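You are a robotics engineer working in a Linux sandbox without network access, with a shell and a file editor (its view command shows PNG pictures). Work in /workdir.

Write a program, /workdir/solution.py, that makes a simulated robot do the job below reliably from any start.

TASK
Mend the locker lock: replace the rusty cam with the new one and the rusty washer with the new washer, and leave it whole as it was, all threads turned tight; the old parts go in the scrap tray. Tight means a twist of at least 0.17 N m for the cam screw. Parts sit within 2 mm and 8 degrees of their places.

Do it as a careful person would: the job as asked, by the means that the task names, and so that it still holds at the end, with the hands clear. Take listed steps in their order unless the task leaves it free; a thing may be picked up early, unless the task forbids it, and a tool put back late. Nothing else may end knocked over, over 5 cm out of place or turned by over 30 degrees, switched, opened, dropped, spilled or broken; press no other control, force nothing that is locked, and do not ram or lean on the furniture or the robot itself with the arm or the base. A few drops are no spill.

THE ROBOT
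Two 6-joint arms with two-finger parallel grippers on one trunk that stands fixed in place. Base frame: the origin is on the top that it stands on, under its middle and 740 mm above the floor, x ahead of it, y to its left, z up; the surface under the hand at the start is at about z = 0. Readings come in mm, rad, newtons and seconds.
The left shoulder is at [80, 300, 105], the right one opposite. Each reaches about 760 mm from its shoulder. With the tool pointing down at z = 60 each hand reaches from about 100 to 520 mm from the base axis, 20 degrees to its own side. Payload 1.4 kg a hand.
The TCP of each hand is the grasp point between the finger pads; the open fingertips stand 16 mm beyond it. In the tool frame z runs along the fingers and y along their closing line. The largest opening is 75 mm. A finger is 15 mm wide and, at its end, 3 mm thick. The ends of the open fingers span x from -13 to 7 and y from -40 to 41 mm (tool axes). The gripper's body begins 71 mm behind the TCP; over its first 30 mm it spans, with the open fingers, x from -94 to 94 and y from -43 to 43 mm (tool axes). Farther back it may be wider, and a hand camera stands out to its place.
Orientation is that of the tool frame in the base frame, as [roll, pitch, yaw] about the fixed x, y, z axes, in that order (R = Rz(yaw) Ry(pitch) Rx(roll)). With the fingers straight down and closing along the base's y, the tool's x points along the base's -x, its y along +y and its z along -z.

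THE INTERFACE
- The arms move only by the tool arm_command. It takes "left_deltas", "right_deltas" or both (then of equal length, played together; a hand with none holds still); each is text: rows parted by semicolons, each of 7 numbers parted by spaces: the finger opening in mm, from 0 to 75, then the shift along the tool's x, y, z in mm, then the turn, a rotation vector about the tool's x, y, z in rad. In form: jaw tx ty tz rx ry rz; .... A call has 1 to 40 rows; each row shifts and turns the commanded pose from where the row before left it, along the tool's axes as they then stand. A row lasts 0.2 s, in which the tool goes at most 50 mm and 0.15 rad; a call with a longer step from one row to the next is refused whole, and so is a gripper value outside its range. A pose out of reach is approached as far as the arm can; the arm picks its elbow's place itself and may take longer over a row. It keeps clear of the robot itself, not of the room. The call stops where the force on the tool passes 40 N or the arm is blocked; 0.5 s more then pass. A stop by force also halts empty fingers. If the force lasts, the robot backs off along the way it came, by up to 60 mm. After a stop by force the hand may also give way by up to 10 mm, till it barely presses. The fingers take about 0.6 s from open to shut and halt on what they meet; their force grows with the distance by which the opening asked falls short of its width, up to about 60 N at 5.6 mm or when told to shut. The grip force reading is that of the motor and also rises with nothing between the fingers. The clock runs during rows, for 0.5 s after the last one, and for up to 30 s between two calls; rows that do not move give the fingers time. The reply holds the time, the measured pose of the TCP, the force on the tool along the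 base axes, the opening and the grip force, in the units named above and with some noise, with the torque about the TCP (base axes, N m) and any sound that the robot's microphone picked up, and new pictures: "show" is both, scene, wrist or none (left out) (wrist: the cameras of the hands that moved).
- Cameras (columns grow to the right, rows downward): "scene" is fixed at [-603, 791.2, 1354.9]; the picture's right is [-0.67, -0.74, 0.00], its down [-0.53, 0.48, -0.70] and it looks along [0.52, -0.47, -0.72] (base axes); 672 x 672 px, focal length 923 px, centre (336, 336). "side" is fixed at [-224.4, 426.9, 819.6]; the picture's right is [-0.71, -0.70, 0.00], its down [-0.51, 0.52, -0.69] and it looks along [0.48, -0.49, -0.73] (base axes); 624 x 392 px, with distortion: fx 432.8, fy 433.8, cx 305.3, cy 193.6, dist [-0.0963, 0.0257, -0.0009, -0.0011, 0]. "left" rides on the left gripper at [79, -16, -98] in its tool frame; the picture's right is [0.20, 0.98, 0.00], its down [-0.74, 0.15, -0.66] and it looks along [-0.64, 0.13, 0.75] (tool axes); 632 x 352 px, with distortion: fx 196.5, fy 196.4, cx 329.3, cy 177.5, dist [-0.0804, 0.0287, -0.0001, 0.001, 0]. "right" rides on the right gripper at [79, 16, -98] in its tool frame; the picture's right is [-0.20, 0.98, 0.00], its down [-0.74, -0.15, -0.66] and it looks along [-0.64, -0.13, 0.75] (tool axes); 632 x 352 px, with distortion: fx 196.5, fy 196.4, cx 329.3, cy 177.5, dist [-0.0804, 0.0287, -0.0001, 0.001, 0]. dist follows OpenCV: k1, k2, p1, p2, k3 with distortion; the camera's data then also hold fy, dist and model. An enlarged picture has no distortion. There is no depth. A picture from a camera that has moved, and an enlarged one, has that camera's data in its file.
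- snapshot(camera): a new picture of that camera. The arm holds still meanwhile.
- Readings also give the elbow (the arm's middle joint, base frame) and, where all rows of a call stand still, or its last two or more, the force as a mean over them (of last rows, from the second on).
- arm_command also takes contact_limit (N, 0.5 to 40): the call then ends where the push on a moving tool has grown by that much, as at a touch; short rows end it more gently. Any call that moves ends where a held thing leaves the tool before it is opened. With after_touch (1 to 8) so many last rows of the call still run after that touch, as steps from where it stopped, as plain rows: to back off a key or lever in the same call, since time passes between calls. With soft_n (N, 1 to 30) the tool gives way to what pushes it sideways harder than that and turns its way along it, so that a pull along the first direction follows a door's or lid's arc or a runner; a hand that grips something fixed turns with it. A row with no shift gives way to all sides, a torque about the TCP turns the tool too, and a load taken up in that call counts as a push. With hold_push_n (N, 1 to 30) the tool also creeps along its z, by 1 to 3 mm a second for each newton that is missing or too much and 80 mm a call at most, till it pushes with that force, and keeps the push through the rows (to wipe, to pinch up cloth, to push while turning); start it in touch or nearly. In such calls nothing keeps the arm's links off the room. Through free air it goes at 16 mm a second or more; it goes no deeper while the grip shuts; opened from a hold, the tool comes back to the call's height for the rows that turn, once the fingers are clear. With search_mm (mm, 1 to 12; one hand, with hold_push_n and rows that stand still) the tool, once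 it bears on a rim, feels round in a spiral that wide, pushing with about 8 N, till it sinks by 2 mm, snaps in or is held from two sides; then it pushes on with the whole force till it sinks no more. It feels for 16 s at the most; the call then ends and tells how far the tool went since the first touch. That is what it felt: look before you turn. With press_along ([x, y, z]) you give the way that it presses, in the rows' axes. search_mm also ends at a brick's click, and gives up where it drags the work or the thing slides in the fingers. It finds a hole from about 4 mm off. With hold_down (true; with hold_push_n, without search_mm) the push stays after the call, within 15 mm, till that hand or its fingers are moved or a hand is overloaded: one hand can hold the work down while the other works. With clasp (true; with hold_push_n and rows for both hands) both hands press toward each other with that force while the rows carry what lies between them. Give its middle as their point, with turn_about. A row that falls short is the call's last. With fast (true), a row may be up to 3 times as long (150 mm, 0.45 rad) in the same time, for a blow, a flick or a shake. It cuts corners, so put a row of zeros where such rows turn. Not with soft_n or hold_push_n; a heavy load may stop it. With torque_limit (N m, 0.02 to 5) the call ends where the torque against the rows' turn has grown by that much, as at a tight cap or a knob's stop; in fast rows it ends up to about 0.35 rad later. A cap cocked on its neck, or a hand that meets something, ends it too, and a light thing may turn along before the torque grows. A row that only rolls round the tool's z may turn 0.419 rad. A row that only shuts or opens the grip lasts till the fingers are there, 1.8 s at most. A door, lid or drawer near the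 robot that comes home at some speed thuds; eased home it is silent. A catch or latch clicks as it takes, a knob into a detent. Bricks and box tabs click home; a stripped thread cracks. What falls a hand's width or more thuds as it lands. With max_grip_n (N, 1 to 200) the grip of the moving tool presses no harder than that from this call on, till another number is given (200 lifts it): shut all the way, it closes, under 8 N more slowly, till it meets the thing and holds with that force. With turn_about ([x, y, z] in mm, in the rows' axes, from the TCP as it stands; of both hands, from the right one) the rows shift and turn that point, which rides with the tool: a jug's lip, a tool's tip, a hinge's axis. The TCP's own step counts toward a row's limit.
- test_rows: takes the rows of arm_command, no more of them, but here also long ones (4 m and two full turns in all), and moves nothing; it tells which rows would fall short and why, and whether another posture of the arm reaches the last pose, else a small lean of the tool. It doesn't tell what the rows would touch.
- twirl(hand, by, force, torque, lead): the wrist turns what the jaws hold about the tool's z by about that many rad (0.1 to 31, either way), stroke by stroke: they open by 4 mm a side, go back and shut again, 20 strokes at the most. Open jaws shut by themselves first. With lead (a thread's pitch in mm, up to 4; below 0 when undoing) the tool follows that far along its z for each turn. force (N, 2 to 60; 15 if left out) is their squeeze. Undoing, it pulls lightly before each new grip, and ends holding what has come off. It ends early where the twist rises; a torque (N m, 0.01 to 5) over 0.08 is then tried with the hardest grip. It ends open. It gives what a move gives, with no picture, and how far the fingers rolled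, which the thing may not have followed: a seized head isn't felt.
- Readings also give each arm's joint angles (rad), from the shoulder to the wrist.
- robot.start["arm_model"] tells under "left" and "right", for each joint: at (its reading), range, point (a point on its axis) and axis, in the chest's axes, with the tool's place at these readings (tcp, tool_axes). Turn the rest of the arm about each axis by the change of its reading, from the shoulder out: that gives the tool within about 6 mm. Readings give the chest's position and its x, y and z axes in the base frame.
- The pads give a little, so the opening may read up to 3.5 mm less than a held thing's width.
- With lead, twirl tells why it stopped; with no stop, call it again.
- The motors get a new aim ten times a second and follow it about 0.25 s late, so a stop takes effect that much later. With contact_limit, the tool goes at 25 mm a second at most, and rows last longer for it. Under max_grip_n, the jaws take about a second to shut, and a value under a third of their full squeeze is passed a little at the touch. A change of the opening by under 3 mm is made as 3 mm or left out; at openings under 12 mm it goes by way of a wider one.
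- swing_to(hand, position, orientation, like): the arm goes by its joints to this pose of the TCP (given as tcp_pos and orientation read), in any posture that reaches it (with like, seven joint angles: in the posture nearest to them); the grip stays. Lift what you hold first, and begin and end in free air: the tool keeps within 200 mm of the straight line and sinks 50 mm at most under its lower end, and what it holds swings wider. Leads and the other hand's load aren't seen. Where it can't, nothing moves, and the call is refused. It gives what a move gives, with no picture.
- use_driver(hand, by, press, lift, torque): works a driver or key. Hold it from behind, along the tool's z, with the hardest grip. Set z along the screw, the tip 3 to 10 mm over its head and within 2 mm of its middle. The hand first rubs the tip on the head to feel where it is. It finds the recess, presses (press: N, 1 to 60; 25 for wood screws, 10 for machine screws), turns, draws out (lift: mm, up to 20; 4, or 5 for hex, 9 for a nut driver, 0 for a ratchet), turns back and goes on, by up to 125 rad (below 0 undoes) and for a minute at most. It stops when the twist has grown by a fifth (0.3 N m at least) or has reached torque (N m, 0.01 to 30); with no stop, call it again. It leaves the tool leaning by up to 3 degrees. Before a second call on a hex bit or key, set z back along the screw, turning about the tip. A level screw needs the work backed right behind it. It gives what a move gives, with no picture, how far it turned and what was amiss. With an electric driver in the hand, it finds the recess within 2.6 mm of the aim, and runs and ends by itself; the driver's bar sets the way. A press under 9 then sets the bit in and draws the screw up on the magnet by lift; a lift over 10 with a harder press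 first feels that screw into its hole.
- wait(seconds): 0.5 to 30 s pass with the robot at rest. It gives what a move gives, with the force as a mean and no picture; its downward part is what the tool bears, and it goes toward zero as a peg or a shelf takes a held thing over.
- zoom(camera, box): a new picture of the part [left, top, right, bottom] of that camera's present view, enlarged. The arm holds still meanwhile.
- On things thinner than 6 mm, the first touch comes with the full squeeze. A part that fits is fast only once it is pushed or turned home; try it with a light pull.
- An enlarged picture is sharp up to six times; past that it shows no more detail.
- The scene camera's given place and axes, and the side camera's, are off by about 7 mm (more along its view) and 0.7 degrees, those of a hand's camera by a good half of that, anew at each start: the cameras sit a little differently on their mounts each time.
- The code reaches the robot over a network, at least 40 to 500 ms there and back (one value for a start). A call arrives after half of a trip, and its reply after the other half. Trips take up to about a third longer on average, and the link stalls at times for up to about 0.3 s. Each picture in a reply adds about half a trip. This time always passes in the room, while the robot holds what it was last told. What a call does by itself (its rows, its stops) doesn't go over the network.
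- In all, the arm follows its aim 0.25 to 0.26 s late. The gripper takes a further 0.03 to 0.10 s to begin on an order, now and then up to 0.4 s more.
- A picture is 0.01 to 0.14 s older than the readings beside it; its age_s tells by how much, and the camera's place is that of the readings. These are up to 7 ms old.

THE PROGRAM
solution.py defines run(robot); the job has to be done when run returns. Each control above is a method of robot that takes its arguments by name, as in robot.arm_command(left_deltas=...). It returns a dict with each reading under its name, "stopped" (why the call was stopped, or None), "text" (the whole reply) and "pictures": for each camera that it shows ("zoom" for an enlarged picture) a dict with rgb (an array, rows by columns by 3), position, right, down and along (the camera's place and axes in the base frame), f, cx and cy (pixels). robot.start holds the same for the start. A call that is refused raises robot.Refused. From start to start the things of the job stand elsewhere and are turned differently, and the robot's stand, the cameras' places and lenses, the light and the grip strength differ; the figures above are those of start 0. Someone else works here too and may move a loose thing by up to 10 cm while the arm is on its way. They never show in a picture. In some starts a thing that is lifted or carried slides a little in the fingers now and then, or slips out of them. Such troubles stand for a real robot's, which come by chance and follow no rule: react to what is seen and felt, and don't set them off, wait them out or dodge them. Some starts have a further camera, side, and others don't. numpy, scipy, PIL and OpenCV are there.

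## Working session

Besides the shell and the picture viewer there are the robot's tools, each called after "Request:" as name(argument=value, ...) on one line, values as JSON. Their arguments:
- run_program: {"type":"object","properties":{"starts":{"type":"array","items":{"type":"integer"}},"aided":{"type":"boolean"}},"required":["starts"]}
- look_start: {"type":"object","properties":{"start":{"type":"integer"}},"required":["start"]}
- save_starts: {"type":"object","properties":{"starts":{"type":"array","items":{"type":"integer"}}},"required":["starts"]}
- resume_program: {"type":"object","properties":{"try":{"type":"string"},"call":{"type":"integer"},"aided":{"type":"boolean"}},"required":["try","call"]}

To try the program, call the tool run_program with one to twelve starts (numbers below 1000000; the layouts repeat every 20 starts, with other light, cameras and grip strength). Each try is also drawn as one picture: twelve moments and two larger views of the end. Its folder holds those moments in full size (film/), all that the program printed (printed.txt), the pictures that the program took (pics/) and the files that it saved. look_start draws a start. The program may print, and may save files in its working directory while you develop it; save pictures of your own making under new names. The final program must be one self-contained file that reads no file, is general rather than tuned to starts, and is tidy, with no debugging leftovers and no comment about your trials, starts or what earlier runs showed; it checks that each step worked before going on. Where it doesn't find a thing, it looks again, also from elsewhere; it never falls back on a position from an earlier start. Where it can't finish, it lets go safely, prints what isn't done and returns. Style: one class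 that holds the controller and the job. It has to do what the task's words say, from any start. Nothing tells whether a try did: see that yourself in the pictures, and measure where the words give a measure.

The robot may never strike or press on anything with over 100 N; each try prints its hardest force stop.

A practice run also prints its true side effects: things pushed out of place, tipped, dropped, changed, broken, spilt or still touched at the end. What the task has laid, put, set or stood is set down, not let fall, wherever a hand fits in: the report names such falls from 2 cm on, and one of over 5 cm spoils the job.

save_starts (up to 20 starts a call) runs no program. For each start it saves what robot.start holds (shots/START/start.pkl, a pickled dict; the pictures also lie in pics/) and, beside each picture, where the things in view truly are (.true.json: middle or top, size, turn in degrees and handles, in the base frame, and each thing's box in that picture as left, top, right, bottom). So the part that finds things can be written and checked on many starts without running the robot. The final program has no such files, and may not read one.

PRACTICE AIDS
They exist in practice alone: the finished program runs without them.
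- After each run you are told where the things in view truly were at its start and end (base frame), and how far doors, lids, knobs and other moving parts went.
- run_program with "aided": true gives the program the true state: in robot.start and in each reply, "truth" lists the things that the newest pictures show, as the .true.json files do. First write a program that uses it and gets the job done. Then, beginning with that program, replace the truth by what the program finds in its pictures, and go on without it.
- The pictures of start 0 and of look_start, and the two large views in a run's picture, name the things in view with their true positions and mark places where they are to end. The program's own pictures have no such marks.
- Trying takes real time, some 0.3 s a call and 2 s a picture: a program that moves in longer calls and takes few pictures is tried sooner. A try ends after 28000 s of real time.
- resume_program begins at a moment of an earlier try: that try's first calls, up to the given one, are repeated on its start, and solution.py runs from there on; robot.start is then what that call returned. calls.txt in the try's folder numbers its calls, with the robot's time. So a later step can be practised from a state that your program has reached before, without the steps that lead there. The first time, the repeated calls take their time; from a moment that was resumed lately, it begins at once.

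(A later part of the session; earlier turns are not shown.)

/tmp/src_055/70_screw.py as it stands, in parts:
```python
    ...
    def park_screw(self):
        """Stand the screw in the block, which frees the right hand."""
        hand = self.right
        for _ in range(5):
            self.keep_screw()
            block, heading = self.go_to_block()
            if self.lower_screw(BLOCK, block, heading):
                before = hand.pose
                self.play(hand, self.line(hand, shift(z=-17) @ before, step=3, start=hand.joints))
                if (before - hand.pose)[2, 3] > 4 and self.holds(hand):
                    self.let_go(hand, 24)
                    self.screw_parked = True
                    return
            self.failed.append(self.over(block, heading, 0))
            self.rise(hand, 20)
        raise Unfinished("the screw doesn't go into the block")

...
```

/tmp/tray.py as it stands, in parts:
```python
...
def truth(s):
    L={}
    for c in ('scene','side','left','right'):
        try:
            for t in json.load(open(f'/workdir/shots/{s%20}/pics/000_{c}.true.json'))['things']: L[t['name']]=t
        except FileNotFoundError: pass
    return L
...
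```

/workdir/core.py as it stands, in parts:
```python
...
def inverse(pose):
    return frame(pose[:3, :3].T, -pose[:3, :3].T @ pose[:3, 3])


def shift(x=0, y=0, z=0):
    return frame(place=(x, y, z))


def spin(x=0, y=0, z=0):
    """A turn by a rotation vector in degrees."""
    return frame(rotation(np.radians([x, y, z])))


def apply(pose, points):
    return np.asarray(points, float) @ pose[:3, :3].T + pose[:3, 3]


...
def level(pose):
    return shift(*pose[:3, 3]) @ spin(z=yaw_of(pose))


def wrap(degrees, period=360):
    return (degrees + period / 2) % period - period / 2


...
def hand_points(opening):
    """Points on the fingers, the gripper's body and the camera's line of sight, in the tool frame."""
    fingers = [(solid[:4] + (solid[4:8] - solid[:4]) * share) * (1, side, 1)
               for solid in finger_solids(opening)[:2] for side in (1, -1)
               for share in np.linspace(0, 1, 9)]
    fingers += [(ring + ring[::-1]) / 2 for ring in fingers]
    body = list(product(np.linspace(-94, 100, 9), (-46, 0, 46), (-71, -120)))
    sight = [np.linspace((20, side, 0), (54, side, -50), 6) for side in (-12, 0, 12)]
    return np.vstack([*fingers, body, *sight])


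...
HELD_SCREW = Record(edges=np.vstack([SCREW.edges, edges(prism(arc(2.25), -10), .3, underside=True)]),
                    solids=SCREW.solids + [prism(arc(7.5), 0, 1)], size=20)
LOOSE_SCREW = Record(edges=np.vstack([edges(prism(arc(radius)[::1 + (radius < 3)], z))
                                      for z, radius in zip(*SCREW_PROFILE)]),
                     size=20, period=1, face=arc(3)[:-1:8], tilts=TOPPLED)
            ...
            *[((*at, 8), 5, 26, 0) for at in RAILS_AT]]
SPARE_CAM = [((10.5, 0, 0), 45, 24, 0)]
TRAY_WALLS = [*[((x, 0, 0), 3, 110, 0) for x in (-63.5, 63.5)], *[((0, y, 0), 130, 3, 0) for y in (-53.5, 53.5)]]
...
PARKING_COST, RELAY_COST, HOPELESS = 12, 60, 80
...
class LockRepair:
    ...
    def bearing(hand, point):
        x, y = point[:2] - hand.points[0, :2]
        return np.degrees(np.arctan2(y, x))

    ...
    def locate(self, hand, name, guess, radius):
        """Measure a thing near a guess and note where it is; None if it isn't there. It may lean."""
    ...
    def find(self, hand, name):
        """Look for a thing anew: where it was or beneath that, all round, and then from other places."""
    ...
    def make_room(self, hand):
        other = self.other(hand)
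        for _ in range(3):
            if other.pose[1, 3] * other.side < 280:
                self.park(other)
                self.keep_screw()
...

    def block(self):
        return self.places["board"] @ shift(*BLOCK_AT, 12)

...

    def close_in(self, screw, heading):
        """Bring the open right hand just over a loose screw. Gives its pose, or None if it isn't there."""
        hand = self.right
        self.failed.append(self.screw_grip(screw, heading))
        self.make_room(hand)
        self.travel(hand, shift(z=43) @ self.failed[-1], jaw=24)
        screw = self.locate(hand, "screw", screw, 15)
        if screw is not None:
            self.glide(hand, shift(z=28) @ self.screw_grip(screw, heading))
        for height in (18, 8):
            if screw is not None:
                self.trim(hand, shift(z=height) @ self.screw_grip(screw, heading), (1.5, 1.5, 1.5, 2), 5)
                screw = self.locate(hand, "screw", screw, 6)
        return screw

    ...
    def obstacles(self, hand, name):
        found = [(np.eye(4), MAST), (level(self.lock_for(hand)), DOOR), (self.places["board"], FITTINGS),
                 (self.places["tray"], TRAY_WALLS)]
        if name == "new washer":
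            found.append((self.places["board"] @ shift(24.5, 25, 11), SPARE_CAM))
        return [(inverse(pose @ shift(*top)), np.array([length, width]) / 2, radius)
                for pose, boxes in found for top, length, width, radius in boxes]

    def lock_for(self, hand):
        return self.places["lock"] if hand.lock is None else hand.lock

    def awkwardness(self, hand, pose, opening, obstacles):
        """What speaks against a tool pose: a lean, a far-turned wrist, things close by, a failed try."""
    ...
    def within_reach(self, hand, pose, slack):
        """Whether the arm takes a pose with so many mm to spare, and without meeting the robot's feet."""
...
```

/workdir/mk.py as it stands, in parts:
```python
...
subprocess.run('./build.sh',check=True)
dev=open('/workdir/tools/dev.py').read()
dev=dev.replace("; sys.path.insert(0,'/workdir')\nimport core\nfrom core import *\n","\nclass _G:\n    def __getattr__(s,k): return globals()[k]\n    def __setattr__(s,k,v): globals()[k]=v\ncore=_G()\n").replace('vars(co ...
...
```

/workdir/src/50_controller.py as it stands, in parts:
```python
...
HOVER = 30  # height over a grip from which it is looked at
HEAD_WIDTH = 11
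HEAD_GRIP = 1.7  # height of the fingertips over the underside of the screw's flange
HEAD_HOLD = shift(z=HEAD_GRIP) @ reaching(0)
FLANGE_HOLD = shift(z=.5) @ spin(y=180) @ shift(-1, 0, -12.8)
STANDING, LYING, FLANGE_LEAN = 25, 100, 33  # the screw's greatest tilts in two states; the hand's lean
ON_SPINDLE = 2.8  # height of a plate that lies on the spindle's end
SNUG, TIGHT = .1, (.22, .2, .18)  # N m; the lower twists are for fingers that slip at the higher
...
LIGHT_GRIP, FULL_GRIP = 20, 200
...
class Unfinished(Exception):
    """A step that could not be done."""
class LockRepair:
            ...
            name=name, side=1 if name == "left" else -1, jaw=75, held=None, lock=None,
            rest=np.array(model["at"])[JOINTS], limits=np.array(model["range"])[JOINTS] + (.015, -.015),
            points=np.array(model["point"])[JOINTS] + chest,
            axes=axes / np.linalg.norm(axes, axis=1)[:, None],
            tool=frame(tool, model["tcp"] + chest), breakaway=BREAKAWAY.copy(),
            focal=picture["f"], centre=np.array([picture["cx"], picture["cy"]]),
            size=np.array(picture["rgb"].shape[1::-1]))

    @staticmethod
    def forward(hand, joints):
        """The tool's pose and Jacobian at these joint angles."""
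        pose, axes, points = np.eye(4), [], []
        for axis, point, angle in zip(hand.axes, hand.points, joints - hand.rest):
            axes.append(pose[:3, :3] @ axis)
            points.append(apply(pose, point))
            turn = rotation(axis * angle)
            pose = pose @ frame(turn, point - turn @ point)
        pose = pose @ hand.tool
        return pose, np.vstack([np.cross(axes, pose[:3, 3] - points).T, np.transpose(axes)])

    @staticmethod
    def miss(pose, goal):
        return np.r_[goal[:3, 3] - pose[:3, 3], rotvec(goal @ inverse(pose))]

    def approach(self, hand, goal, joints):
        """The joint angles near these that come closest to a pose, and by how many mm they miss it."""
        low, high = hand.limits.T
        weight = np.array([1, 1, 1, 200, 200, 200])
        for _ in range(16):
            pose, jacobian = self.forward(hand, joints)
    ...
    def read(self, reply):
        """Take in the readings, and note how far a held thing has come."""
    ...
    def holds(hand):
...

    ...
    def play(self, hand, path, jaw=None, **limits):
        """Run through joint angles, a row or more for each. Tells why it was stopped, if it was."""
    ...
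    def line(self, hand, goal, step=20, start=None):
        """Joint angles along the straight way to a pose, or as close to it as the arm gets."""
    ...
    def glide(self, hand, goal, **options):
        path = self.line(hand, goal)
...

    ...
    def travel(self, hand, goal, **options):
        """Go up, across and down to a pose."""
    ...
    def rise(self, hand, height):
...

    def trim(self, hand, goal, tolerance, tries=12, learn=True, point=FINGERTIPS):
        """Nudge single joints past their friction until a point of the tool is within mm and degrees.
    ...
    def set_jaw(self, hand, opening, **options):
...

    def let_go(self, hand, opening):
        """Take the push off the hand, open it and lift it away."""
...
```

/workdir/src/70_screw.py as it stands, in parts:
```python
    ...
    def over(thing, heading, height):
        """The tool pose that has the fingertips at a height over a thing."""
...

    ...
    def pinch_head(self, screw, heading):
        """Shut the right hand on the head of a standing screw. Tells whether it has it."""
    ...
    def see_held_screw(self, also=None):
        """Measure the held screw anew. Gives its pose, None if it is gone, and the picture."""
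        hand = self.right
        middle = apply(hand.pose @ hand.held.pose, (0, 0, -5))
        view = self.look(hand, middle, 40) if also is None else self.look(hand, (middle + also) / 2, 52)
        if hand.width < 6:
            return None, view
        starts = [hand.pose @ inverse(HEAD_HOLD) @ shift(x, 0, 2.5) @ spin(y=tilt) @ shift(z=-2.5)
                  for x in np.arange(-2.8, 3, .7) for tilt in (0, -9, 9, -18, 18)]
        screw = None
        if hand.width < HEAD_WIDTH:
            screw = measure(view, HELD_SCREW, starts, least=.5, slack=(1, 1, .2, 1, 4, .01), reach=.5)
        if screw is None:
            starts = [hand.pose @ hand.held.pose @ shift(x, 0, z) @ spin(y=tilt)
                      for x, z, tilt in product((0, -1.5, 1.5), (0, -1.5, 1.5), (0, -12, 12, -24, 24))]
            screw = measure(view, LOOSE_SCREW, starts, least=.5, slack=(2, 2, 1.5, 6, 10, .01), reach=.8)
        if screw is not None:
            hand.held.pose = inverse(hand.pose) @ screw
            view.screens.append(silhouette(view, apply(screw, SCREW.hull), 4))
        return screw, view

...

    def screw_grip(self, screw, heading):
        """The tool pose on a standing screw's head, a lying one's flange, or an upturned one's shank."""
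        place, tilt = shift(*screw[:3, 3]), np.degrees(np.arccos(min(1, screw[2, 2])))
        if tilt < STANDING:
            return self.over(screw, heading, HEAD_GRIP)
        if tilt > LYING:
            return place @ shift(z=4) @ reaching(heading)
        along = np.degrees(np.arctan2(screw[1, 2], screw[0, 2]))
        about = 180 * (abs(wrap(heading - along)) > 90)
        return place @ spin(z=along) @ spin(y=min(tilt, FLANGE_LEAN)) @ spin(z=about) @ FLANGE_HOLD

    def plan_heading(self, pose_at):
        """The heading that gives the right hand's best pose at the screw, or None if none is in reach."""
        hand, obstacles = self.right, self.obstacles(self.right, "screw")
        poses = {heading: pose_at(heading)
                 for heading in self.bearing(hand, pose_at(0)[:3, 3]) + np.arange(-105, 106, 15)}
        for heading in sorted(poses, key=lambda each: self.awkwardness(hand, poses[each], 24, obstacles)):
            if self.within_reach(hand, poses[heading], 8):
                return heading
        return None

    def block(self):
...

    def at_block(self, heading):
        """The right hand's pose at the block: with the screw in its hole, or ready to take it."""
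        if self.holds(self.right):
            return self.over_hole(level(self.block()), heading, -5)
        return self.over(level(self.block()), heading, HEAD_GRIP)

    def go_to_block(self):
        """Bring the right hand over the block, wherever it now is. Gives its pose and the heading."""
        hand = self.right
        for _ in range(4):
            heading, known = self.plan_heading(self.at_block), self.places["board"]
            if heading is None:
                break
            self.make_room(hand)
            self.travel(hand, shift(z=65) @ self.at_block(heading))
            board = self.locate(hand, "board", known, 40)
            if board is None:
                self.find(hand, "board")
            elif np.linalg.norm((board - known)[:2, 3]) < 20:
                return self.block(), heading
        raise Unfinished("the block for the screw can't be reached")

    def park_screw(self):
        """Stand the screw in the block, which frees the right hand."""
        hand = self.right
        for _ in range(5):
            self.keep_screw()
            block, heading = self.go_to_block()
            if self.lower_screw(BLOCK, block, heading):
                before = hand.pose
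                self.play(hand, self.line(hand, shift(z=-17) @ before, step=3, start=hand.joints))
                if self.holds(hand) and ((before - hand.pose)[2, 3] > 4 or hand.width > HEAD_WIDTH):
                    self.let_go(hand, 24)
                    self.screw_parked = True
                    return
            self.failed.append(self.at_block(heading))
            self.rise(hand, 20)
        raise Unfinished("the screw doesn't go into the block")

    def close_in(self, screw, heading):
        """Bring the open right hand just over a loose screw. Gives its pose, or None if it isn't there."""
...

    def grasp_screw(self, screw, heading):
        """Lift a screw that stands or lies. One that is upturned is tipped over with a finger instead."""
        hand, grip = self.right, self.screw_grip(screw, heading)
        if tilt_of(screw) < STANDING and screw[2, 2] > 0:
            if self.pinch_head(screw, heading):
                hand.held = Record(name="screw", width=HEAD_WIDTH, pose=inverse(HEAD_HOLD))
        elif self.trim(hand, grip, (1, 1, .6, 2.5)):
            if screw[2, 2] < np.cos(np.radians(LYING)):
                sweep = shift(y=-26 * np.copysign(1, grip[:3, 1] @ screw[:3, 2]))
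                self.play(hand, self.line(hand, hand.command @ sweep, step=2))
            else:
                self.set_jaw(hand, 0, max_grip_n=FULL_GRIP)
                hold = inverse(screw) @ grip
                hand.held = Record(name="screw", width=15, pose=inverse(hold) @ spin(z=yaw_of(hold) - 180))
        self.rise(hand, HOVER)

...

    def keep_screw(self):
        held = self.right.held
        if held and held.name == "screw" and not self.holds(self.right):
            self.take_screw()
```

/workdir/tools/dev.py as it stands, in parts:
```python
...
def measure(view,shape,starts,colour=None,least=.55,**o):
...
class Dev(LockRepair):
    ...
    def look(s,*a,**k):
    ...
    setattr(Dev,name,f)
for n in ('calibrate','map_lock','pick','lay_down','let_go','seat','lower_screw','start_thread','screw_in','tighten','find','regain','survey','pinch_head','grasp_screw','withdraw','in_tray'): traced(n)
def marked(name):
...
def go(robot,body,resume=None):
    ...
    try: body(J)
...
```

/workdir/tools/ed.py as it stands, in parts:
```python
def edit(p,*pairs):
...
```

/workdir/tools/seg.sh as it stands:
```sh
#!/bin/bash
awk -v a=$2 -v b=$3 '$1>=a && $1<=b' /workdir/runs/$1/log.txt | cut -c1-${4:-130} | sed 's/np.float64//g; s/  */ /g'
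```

```bash
cd /workdir && tools/seg.sh 058_start79 126 181 | cut -c1-120; python3 tools/show.py runs/058_start79 140 165 4 400
```

```text
127 MARK dropped0 267.0
130 fit LOOSE_SCREW NO 0.51 0.71 [ 322.46 -195.51 41.15] yaw 21.5 [-4.6 -4. ]
130 fit LOOSE_SCREW OK 0.72 0.56 [ 326.32 -192.72 39.99] yaw 144.5 [46.5 0.5]
130 find ['right', 'screw'] -> w 60.1 23.9 t 269.4
132 fit LOOSE_SCREW NO 0.49 0.55 [ 332.79 -194.83 26.45] yaw -84.3 [46.1 -0.5]
132 fit LOOSE_SCREW OK 0.71 0.72 [ 327.6 -194.97 37.36] yaw -92.9 [-50.4 6.4]
134 trim True 1 [ 1. 0.9 -8.3] -> [0.83 0.56 0.48] [ 0.7 -1.6 0.5]
135 fit LOOSE_SCREW OK 0.68 0.76 [ 327.45 -193.29 40.61] yaw -99.9 [-49.9 9. ]
137 trim True 2 [ 1.2 2.1 -6.5] -> [0.38 0.57 0.17] [ 0.2 -1.8 -0.2]
138 fit LOOSE_SCREW OK 0.69 0.75 [ 327.11 -192.59 40.42] yaw -96.9 [-50. 9.9]
145 trim True 7 [ 0.7 1.1 -8.2] -> [ 0.04 -0.15 0.42] [ 0.2 -2.1 0.3]
147 grasp_screw ['.', (6.85)] -> w 60.1 13.0 t 295.9
149 fit BOARD OK 0.92 0.55 [218.34 59.42 9.59] yaw 120.0 [0.7 0.3]
151 fit LOOSE_SCREW OK 0.82 0.54 [246.91 74.37 44.9 ] yaw -42.8 [-5.2 -4.2]
151 fit BLOCK NO 0.76 0.24 [253.29 78.1 23.51] yaw 120.3 [0.6 0.5]
151 lower_screw ['.', '.', (-43.72)] -> False w 60.1 13.0 t 305.4
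155 fit BOARD OK 0.87 0.44 [218.21 62.64 10.15] yaw 120.3 [-0.1 -2.9]
157 fit LOOSE_SCREW OK 0.81 0.54 [245.9 77.73 49.6 ] yaw 152.6 [ 1.4 -2.1]
157 fit BLOCK NO 0.95 0.21 [246.53 75.59 26.84] yaw 120.0 [-0.5 -2.9]
157 lower_screw ['.', '.', (152.77)] -> False w 60.1 13.0 t 324.9
161 fit BOARD OK 0.92 0.47 [217.17 56.7 9.76] yaw 120.1 [0.9 0.9]
163 fit LOOSE_SCREW OK 0.78 0.53 [245.4 72.55 46.92] yaw -42.0 [2.8 1.8]
163 fit BLOCK NO 0.53 0.21 [245.52 72.69 14.78] yaw 120.1 [0.7 0.8]
163 lower_screw ['.', '.', (-42.03)] -> False w 60.1 13.0 t 344.5
167 fit BOARD OK 0.86 0.42 [218.22 62.41 10.02] yaw 120.3 [ 0.2 -2.8]
169 fit LOOSE_SCREW OK 0.81 0.53 [245.76 77.95 48.63] yaw 152.6 [ 1.4 -1.6]
169 fit BLOCK NO 0.96 0.21 [245.8 75.93 26.84] yaw 120.1 [-0.2 -2.8]
169 lower_screw ['.', '.', (152.74)] -> False w 60.1 13.0 t 364.1
173 fit BOARD OK 0.91 0.48 [216.5 56.66 9.92] yaw 120.2 [0.9 0.9]
175 fit LOOSE_SCREW OK 0.80 0.53 [245.13 72.18 46.91] yaw -42.2 [1.9 2.2]
175 fit BLOCK OK 0.62 0.33 [246.04 73.14 23.4 ] yaw 120.1 [0.8 1.2]
177 fit LOOSE_SCREW OK 0.81 0.52 [245.33 72.3 38.15] yaw -42.2 [1.5 1.9]
177 fit BLOCK NO 0.94 0.23 [247.81 74.67 23.6 ] yaw 120.1 [1. 1.2]
177 lower_screw ['.', '.', (-42.05)] -> False w 60.1 13.0 t 390.2
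```

View /workdir/pics/a.png

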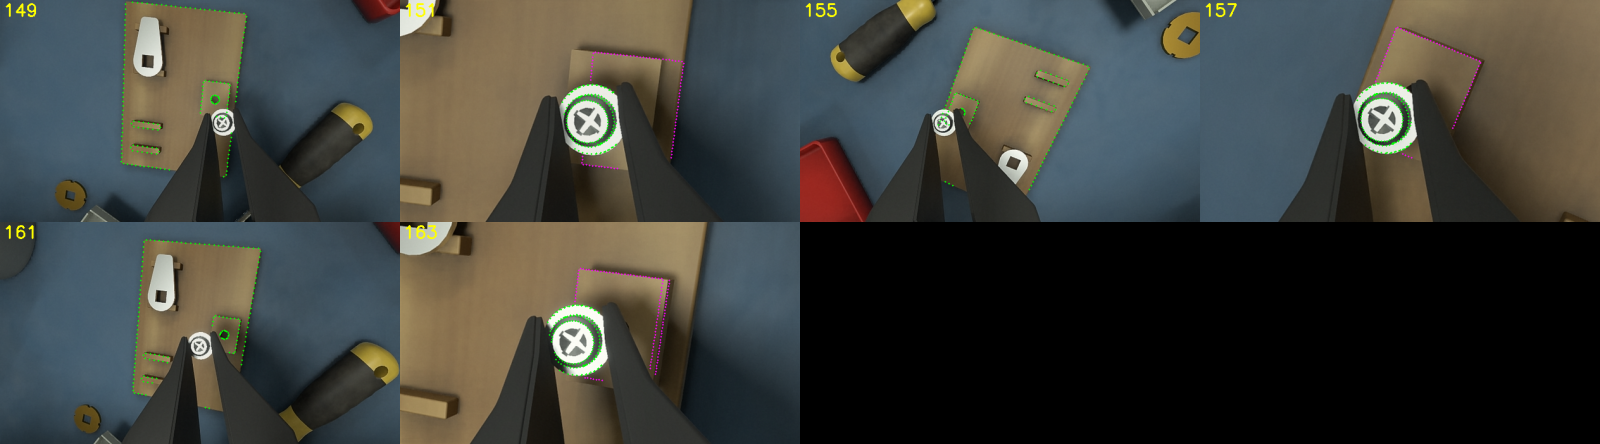

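```bash
cd /workdir && cat > /tmp/e2.py <<'EOF'
import sys; sys.path.insert(0,'/workdir/tools')
from ed import edit
edit('src/70_screw.py',
('''        screw = None
        if hand.width < HEAD_WIDTH:
            screw = measure(view, HELD_SCREW, starts, least=.5, slack=(1, 1, .2, 1, 4, .01), reach=.5)
        if screw is None:
            starts = [hand.pose @ hand.held.pose @ shift(x, 0, z) @ spin(y=tilt)
                      for x, z, tilt in product((0, -1.5, 1.5), (0, -1.5, 1.5), (0, -12, 12, -24, 24))]
            screw = measure(view, LOOSE_SCREW, starts, least=.5, slack=(2, 2, 1.5, 6, 10, .01), reach=.8)
''','''        screw = measure(view, HELD_SCREW, starts, least=.5, slack=(1, 1, .2, 1, 4, .01), reach=.5)
        if screw is None:
            starts = [start @ shift(z=-1.5) for start in starts] + [hand.pose @ hand.held.pose]
            screw = measure(view, HELD_SCREW, starts, least=.5, slack=(2, 2, 1.5, 6, 10, .01), reach=1)
'''),
(('    def screw_grip(self','    def plan_heading'),
'''    @staticmethod
    def on_flange(screw, lean, heading):
        return shift(*apply(screw, (0, 0, .5))) @ spin(z=heading) @ spin(y=180 - lean) @ FLANGE_HOLD

    def screw_grip(self, screw, heading):
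        """The tool pose on a standing screw's head, or on a toppled one's flange from the head's side."""
        if screw[2, 2] > UPRIGHT:
            return self.over(screw, heading, HEAD_GRIP)
        tip = heading if screw[2, 2] < -UPRIGHT else np.degrees(np.arctan2(-screw[1, 2], -screw[0, 2]))
        if abs(wrap(heading - tip)) < 90:
            return self.on_flange(screw, FLANGE_LEAN, tip)
        return self.on_flange(screw, -FLANGE_LEAN, tip + 180)

'''),
(('    def at_block(self','    def go_to_block'),
'''    def at_block(self, heading):
        return self.over(level(self.block()), heading, HEAD_GRIP)

'''),
('shift(z=65) @ self.at_block','shift(z=68) @ self.at_block'),
('if self.holds(hand) and ((before - hand.pose)[2, 3] > 4 or hand.width > HEAD_WIDTH):','if (before - hand.pose)[2, 3] > 4 and self.holds(hand):'),
(('    def grasp_screw(self','    def keep_screw'),
'''    def upend(self, screw, heading):
        """Pinch a toppled screw's flange, swing it toward upright and set it down again."""
        hand, grip = self.right, self.screw_grip(screw, heading)
        swung = partial(self.on_flange, screw, np.copysign(FLANGE_LEAN, grip[2, 0]))
        heading = self.plan_heading(swung)
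        if heading is not None and self.trim(hand, grip, (1, 1, .6, 2.5)):
            self.set_jaw(hand, 0, max_grip_n=FULL_GRIP)
            self.rise(hand, 20)
            self.travel(hand, shift(z=25) @ swung(heading))
            self.glide(hand, shift(z=20) @ swung(heading))
            self.play(hand, self.line(hand, shift(z=-6) @ swung(heading), step=1.5))
        self.let_go(hand, 24)

    def take_screw(self):
        """Take the screw by its head, from the block or from wherever it has slipped to."""
        hand = self.right
        if self.screw_parked:
            self.places["screw"], self.screw_parked = self.go_to_block()[0], False
        for _ in range(12):
            hand.held = None
            self.set_jaw(hand, 24)
            self.find(hand, "screw")
            heading = self.plan_heading(partial(self.screw_grip, self.places["screw"]))
            if heading is None:
                break
            screw = self.close_in(self.places["screw"], heading)
            if screw is not None and screw[2, 2] < UPRIGHT:
                self.upend(screw, heading)
            elif screw is not None and self.pinch_head(screw, heading):
                hand.held = Record(name="screw", width=HEAD_WIDTH, pose=inverse(HEAD_HOLD))
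                self.rise(hand, HOVER)
                if self.holds(hand):
                    return
        raise Unfinished("the screw can't be taken up")

'''))
edit('src/50_controller.py',
(('FLANGE_HOLD = ','ON_SPINDLE ='),'''FLANGE_HOLD, FLANGE_LEAN = shift(-1.4, 0, -13.7), 31  # a screw lies at twice that lean
UPRIGHT = .9  # cosine of the greatest tilt at which the screw counts as standing
'''))
EOF
python3 /tmp/e2.py; sed -i "s/'grasp_screw'/'upend'/" tools/dev.py
cat > /tmp/body.py <<'EOF'
def body(J):
    h=J.right;J.read(J.robot.start)
    _u=J.upend
    def upend(*a):
        _u(*a);J.look(h);t=J.robot.truth.get('cam screw');print(J.robot.n,t['centre'],t['tilt'])
    J.upend=upend
    try: J.keep_screw()
    except Unfinished as e: print('FAIL',e)
    print('calls',J.robot.n,'w',h.width)
def run(robot): go(robot,body,'/workdir/runs/057_start79/dropped0.pkl')
EOF
python3 mk.py "$(cat /tmp/body.py)"
```

```text
(no output)
```

Request:
resume_program(try="057_start79", call=126, aided=true)

```text
start 79: the program ran to its end; ended at 561 s after 185 calls; force stops 0; side effects: rp screw is still touched; picture: runs/059_start79/film.png
truly, at the start (base frame, mm): new washer middle [194.0, -96.0, 2.0], turned -67.0 degrees; new cam middle [183.0, 70.0, 18.0], turned -58.0 degrees; cam screw middle [300.0, -90.0, 57.0], turned -90.0 degrees; rusty cam middle [300.0, -79.0, 58.0], turned -90.0 degrees; rusty washer middle [300.0, -90.0, 55.0], turned -90.0 degrees; scrap tray top [273.0, 267.0, 4.0], turned -101.0 degrees; red scrap tray middle [273.0, 267.0, 15.0], turned -101.0 degrees; leaflet middle [594.0, -134.0, 133.0], turned -99.0 degrees; cross screwdriver middle [343.0, 36.0, 15.0], turned -94.0 degrees; spares board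 middle [223.0, 54.0, 10.0], turned -58.0 degrees
truly, at the end (base frame, mm): new washer middle [194.0, -96.0, 2.0], turned -67.0 degrees; new cam middle [183.0, 70.0, 18.0], turned -58.0 degrees; cam screw middle [320.0, -216.0, 58.0], turned 110.0 degrees; rusty cam middle [265.0, -93.0, 33.0], turned -82.0 degrees; rusty washer middle [285.0, -86.0, 47.0], turned -74.0 degrees; scrap tray top [273.0, 267.0, 4.0], turned -101.0 degrees; red scrap tray middle [273.0, 267.0, 15.0], turned -101.0 degrees; cross screwdriver middle [343.0, 36.0, 15.0], turned -94.0 degrees; leaflet middle [594.0, -134.0, 133.0], turned -99.0 degrees; spares board middle [223.0, 54.0, 10.0], turned -58.0 degrees
155 [314.0, -215.0, 40.0] 116
196 [310.0, -218.0, 40.0] 116
223 [310.0, -218.0, 40.0] 116
250 [316.0, -219.0, 37.0] 62
281 [320.0, -215.0, 39.0] 1
  File "solution.py", line 1753, in go
    try: body(J)
         ~~~~^^^
  File "solution.py", line 1763, in body
    try: J.keep_screw()
         ~~~~~~~~~~~~^^
  File "solution.py", line 1233, in keep_screw
    self.take_screw()
    ~~~~~~~~~~~~~~~^^
  File "solution.py", line 1706, in f
    r=getattr(LockRepair,name)(s,*a);s.mark('_'.join([name,*a]).replace(' ','_'));return r
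                                     ~~~~~~^^^^^^^^^^^^^^^^^^^^^^^^^^^^^^^^^^^^^^
  File "solution.py", line 1684, in mark
    pickle.dump(d,open(name+'.pkl','wb'));log(s.robot.n,'MARK',name,s.robot.last['time_s'])
    ~~~~~~~~~~~^^^^^^^^^^^^^^^^^^^^^^^^^^
AttributeError: Can't get local object 'body.<locals>.upend'
```

```bash
cd /workdir && tools/seg.sh 059_start79 126 320 | grep -av "trim True" | cut -c1-110; grep -a -c . runs/059_start79/calls.txt
```

```text
129 fit LOOSE_SCREW NO 0.44 0.72 [ 284.56 -216.16 71.04] yaw 22.5 [-0.3 9.4]
129 fit LOOSE_SCREW NO 0.49 0.68 [ 295.04 -214.4 55.43] yaw 16.2 [-20. -21.7]
130 fit LOOSE_SCREW NO 0.46 0.70 [ 318.67 -212.05 21.38] yaw 22.4 [-3.3 -0.1]
130 fit LOOSE_SCREW NO 0.45 0.71 [ 318.76 -211.43 21.58] yaw 20.7 [ -2.7 -21.1]
131 fit LOOSE_SCREW NO 0.46 0.72 [ 317.97 -212.08 20.87] yaw 22.4 [ 4.8 -0.4]
131 fit LOOSE_SCREW OK 0.72 0.55 [ 309.62 -210.91 37.28] yaw -22.2 [1.5 2.2]
131 find ['right', 'screw'] -> w 60.1 23.9 t 267.6
133 fit LOOSE_SCREW NO 0.36 0.62 [ 307.59 -216.84 34.77] yaw -65.7 [1.1 2.6]
133 fit LOOSE_SCREW NO 0.54 0.61 [ 307.73 -216.14 37.09] yaw 66.0 [0.1 2.1]
136 fit LOOSE_SCREW OK 0.71 0.60 [ 306.41 -215.92 38.48] yaw -66.0 [-0.1 3.6]
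136 find ['right', 'screw'] -> w 60.1 23.9 t 280.0
138 fit LOOSE_SCREW NO 0.39 0.64 [ 317.84 -212.45 29.37] yaw -66.1 [-4. 3.6]
138 fit LOOSE_SCREW OK 0.70 0.63 [ 310.56 -210.85 39.43] yaw 65.8 [1.4 0.6]
143 fit LOOSE_SCREW OK 0.66 0.65 [ 308.85 -211.21 39.21] yaw -65.8 [0.7 1.1]
145 fit LOOSE_SCREW OK 0.66 0.65 [ 309.15 -211.36 39.08] yaw -59.6 [0.9 0.9]
154 let_go ['right', 24] -> w 60.1 24.2 t 316.3
154 upend ['.', (-10.71)] -> w 60.1 24.2 t 316.3
158 fit LOOSE_SCREW NO 0.54 0.57 [ 309.42 -219.06 36.42] yaw -65.7 [2.3 2. ]
158 fit LOOSE_SCREW NO 0.52 0.73 [ 307.22 -217.88 46.69] yaw -81.3 [-33.4 35.3]
159 fit LOOSE_SCREW OK 0.59 0.58 [ 313.34 -220.07 9.95] yaw -66.6 [ 2.9 -5.4]
159 find ['right', 'screw'] -> w 60.1 24.2 t 318.7
161 fit LOOSE_SCREW NO 0.33 0.57 [ 324.76 -235.98 17.13] yaw -65.6 [ 3.3 -7.1]
161 fit LOOSE_SCREW NO 0.35 0.55 [ 326.91 -236.44 13.64] yaw 172.6 [ 35.7 -35.1]
164 fit LOOSE_SCREW NO 0.55 0.54 [ 321.45 -238.27 9.65] yaw -65.3 [ 0.2 -11.2]
164 fit LOOSE_SCREW OK 0.57 0.69 [ 327.88 -259.29 -13.3 ] yaw -62.5 [-15.4 42.1]
164 find ['right', 'screw'] -> w 60.1 24.2 t 328.7
166 fit LOOSE_SCREW NO 0.18 0.62 [ 312.53 -268.04 -6.62] yaw -57.1 [-11. 44.3]
166 fit LOOSE_SCREW NO 0.33 0.54 [ 313.84 -271.6 3.49] yaw 40.9 [ 1.3 47.5]
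169 fit LOOSE_SCREW NO 0.30 0.73 [ 319.69 -211.23 1.07] yaw -58.4 [-14.8 40.7]
169 fit LOOSE_SCREW NO 0.49 0.54 [ 318.56 -201.99 -24.64] yaw 57.9 [ 2.2 -3.2]
170 fit LOOSE_SCREW NO 0.40 0.72 [ 319.45 -214.57 21.23] yaw -59.0 [-12.8 40. ]
170 fit LOOSE_SCREW NO 0.48 0.67 [ 319.46 -215.4 28.25] yaw 155.3 [ 29.7 -35.1]
171 fit LOOSE_SCREW NO 0.40 0.73 [ 319.87 -220.58 43.51] yaw -59.2 [-11.7 38.9]
171 fit LOOSE_SCREW OK 0.79 0.62 [ 314.73 -211.05 37.96] yaw 157.3 [-23.9 43.7]
171 find ['right', 'screw'] -> w 60.1 24.2 t 340.6
173 fit LOOSE_SCREW OK 0.68 0.66 [ 312.65 -210.57 41.27] yaw 61.0 [-25. 45.2]
176 fit LOOSE_SCREW OK 0.70 0.66 [ 311.64 -212.1 41.57] yaw 55.5 [-24.8 45.2]
180 fit LOOSE_SCREW OK 0.68 0.65 [ 311.13 -211.35 41.97] yaw 55.7 [-25. 45.1]
192 trim False 12 [ 1. 0.4 -8.8] -> [ 3.74 3.48 -1.48] [ 2. -3.5 0.6]
195 let_go ['right', 24] -> w 60.1 24.2 t 376.7
195 upend ['.', (35.59)] -> w 60.1 24.2 t 376.7
199 fit LOOSE_SCREW OK 0.78 0.66 [ 308.97 -214.09 41.24] yaw 53.1 [-14. 49.9]
199 find ['right', 'screw'] -> w 60.1 24.2 t 378.9
201 fit LOOSE_SCREW OK 0.67 0.67 [ 309.01 -214.46 40.96] yaw 52.2 [-13.4 49.9]
204 fit LOOSE_SCREW OK 0.62 0.66 [ 307.61 -213.89 41.35] yaw 60.1 [-13.7 49.8]
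207 fit LOOSE_SCREW OK 0.62 0.66 [ 307.18 -213.65 41.93] yaw 60.5 [-13.9 49.7]
219 trim False 12 [ 0. -0.1 -8.3] -> [-0.68 1.99 -7.24] [ 0.9 -1.4 1.1]
222 let_go ['right', 24] -> w 60.1 24.2 t 408.6
222 upend ['.', (20.43)] -> w 60.1 24.2 t 408.6
226 fit LOOSE_SCREW OK 0.78 0.67 [ 309.06 -214.18 40.55] yaw 52.8 [-13.9 49.9]
226 find ['right', 'screw'] -> w 60.1 24.2 t 410.6
228 fit LOOSE_SCREW OK 0.70 0.73 [ 312.36 -215.96 39.64] yaw 54.3 [-12.8 49.8]
234 fit LOOSE_SCREW OK 0.68 0.73 [ 310.5 -214.36 39.11] yaw 48.8 [-13.1 49.7]
237 fit LOOSE_SCREW OK 0.66 0.72 [ 310.39 -214.56 39.1 ] yaw 49.6 [-13.1 49.6]
249 let_go ['right', 24] -> w 60.1 24.2 t 454.8
249 upend ['.', (-84.6)] -> w 60.1 24.2 t 454.8
253 fit LOOSE_SCREW OK 0.56 0.67 [ 312.21 -222.89 33.14] yaw 56.8 [-14.9 47.6]
253 find ['right', 'screw'] -> w 60.1 24.2 t 457.2
255 fit LOOSE_SCREW OK 0.55 0.64 [ 313.91 -215.07 40.19] yaw 60.0 [-18.4 45.7]
259 fit LOOSE_SCREW NO 0.39 0.73 [ 317.21 -219.7 37.86] yaw 55.2 [-18.1 44.7]
262 fit LOOSE_SCREW NO 0.55 0.75 [ 318.04 -224.85 27.75] yaw 60.8 [-18.2 45.2]
262 fit LOOSE_SCREW OK 0.90 0.68 [ 315.97 -216.29 38.77] yaw 44.9 [-25.8 44.3]
262 find ['right', 'screw'] -> w 60.1 24.2 t 479.4
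264 fit LOOSE_SCREW OK 0.79 0.69 [ 317.95 -216.07 38.64] yaw 9.4 [-23.8 44.7]
267 fit LOOSE_SCREW OK 0.82 0.75 [ 316.14 -214.84 39.39] yaw 4.9 [-21.5 45.5]
270 fit LOOSE_SCREW OK 0.80 0.71 [ 315.68 -214.95 38.87] yaw 5.2 [-22.5 46. ]
280 let_go ['right', 24] -> w 60.1 24.2 t 514.2
280 upend ['.', (-85.55)] -> w 60.1 24.2 t 514.2
284 fit LOOSE_SCREW OK 0.61 0.73 [ 320.51 -222.22 26.61] yaw 0.0 [-18.3 44.6]
284 find ['right', 'screw'] -> w 60.1 24.2 t 516.6
286 fit LOOSE_SCREW NO 0.35 0.81 [ 335.05 -235.09 23.88] yaw 2.3 [-17.9 42.5]
286 fit LOOSE_SCREW NO 0.38 0.73 [ 332.01 -233.29 26.03] yaw 1.5 [-12.9 11.3]
289 fit LOOSE_SCREW NO 0.50 0.81 [ 336.98 -245.75 8.58] yaw -0.7 [-15.4 38.1]
289 fit LOOSE_SCREW OK 0.55 0.73 [ 326.99 -223.87 32.4 ] yaw 0.1 [-20.3 2.5]
289 find ['right', 'screw'] -> w 60.1 24.2 t 525.7
291 fit LOOSE_SCREW NO 0.45 0.68 [ 341.28 -212.6 23.73] yaw -7.5 [-21.6 1.8]
291 fit LOOSE_SCREW OK 0.70 0.72 [ 322.36 -213.41 42.25] yaw -9.7 [-1.8 -0.6]
295 fit LOOSE_SCREW NO 0.36 0.69 [ 318.16 -216.09 42.2 ] yaw -15.2 [-1.2 -0.4]
298 fit LOOSE_SCREW OK 0.81 0.68 [ 318.66 -214.54 41.79] yaw -9.2 [-0.1 0.8]
298 find ['right', 'screw'] -> w 60.1 24.2 t 542.5
300 fit LOOSE_SCREW OK 0.75 0.67 [ 320.35 -214.05 41.64] yaw -9.4 [-1.7 1.7]
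303 fit LOOSE_SCREW OK 0.70 0.70 [ 319.63 -214.44 40.99] yaw -8.5 [0.4 1.2]
305 fit LOOSE_SCREW OK 0.71 0.71 [ 318.49 -213.92 41.47] yaw -2.1 [2.4 2. ]
310 pinch_head ['.', (48.27)] -> True w 60.1 9.4 t 559.5
311
```

View /workdir/runs/059_start79/film.png

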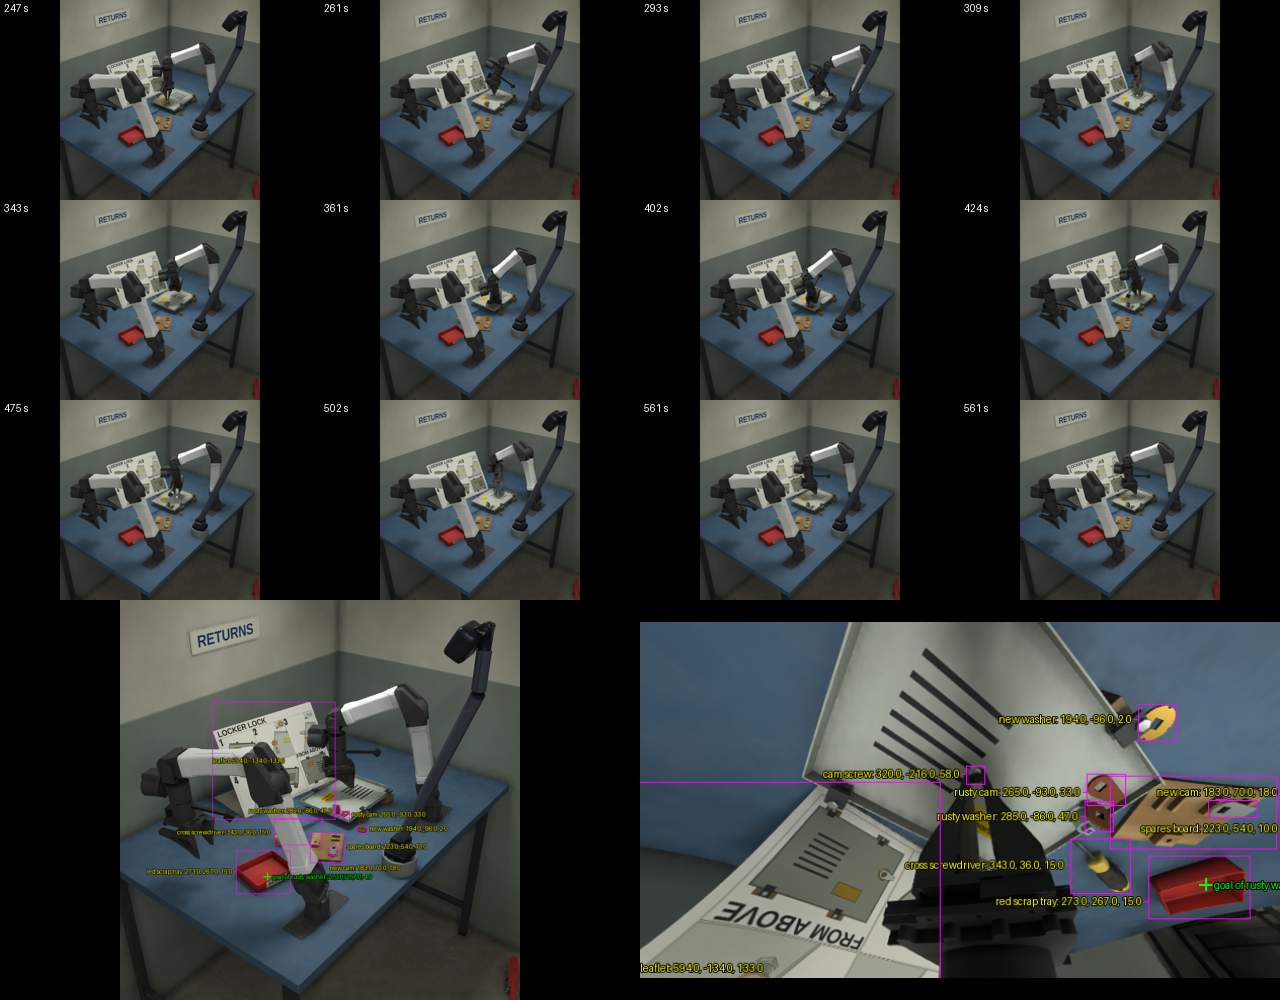

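```bash
cd /workdir && cat > /tmp/e3.py <<'EOF'
import sys; sys.path.insert(0,'/workdir/tools')
from ed import edit
edit('src/70_screw.py',
(('    @staticmethod\n    def on_flange','    def block(self)'),
'''    @staticmethod
    def on_flange(screw, heading, lean):
        return shift(*apply(screw, (0, 0, .5))) @ spin(z=heading) @ spin(y=180 - lean) @ FLANGE_HOLD

    def screw_grip(self, screw, heading, lean):
        """The tool pose on a standing screw's head, or on a toppled one's flange from the head's side."""
        if screw[2, 2] > UPRIGHT:
            return self.over(screw, heading, HEAD_GRIP)
        tip = heading if screw[2, 2] < -UPRIGHT else np.degrees(np.arctan2(-screw[1, 2], -screw[0, 2]))
        if abs(wrap(heading - tip)) < 90:
            return self.on_flange(screw, tip, lean)
        return self.on_flange(screw, tip + 180, -lean)

    def plan_heading(self, pose_at):
        """The heading that gives the right hand's best pose at the screw, or None if none will do."""
        hand, obstacles = self.right, self.obstacles(self.right, "screw")
        costs = {heading: self.awkwardness(hand, pose_at(heading), 24, obstacles)
                 for heading in self.bearing(hand, pose_at(0)[:3, 3]) + np.arange(-105, 106, 15)}
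        for heading in sorted(costs, key=costs.get):
            if costs[heading] < HOPELESS and self.within_reach(hand, pose_at(heading), 8):
                return heading
        return None

'''),
(('    def close_in(self','    def keep_screw'),
'''    def close_in(self, grip):
        """Bring the open right hand just over a grip on the loose screw. Gives the screw's pose, or None."""
        hand, screw = self.right, self.places["screw"]
        self.failed.append(grip(screw))
        self.make_room(hand)
        self.travel(hand, shift(z=43) @ grip(screw), jaw=24)
        screw = self.locate(hand, "screw", screw, 24)
        if screw is not None:
            self.glide(hand, shift(z=28) @ grip(screw))
        for height in (18, 8):
            if screw is not None:
                self.trim(hand, shift(z=height) @ grip(screw), (1.5, 1.5, 1.5, 2), 5)
                screw = self.locate(hand, "screw", screw, 6)
        return screw

    def upend(self, screw, grip):
        """Pinch a toppled screw's flange, lean the hand the other way and set the screw down again."""
        hand, swung = self.right, partial(self.on_flange, screw, lean=np.degrees(np.arcsin(grip[2, 0])))
        heading = self.plan_heading(swung)
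        if heading is not None and self.trim(hand, grip, (1, 1, .6, 2.5)):
            self.set_jaw(hand, 0, max_grip_n=FULL_GRIP)
            self.rise(hand, 20)
            self.travel(hand, shift(z=25) @ swung(heading))
            self.glide(hand, shift(z=20) @ swung(heading))
            self.play(hand, self.line(hand, shift(z=-6) @ swung(heading), step=1.5))
        self.let_go(hand, 24)

    def take_screw(self):
        """Take the screw by its head, from the block or from wherever it has slipped to."""
        hand = self.right
        if self.screw_parked:
            self.places["screw"], self.screw_parked = self.go_to_block()[0], False
        for _ in range(14):
            hand.held = None
            self.set_jaw(hand, 24)
            self.find(hand, "screw")
            for lean in (FLANGE_LEAN, 0):
                heading = self.plan_heading(partial(self.screw_grip, self.places["screw"], lean=lean))
                if heading is not None:
                    break
            else:
                break
            grip = partial(self.screw_grip, heading=heading, lean=lean)
            screw = self.close_in(grip)
            if screw is not None and screw[2, 2] < UPRIGHT:
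                self.upend(screw, grip(screw))
            elif screw is not None and self.pinch_head(screw, heading):
                hand.held = Record(name="screw", width=HEAD_WIDTH, pose=inverse(HEAD_HOLD))
                self.rise(hand, HOVER)
                if self.holds(hand):
                    return
        raise Unfinished("the screw can't be taken up")

'''))
edit('src/75_parts.py',('''        return [(inverse(pose @ shift(*top))''','''        if name == "screw":
            found.append((level(self.lock_for(hand)) @ shift(z=2), CAM_BOX))
        return [(inverse(pose @ shift(*top))'''),('SPARE_CAM','CAM_BOX'))
edit('src/20_shapes.py',('SPARE_CAM','CAM_BOX'),('(-46, 0, 46), (-71, -120)','np.linspace(-46, 46, 5), (-71, -120)'))
EOF
python3 /tmp/e3.py; python3 mk.py; python3 -m pyflakes core.py 2>&1 | head; cp -r src /tmp/src_060
```

```text
python3.13: No module named pyflakes
```

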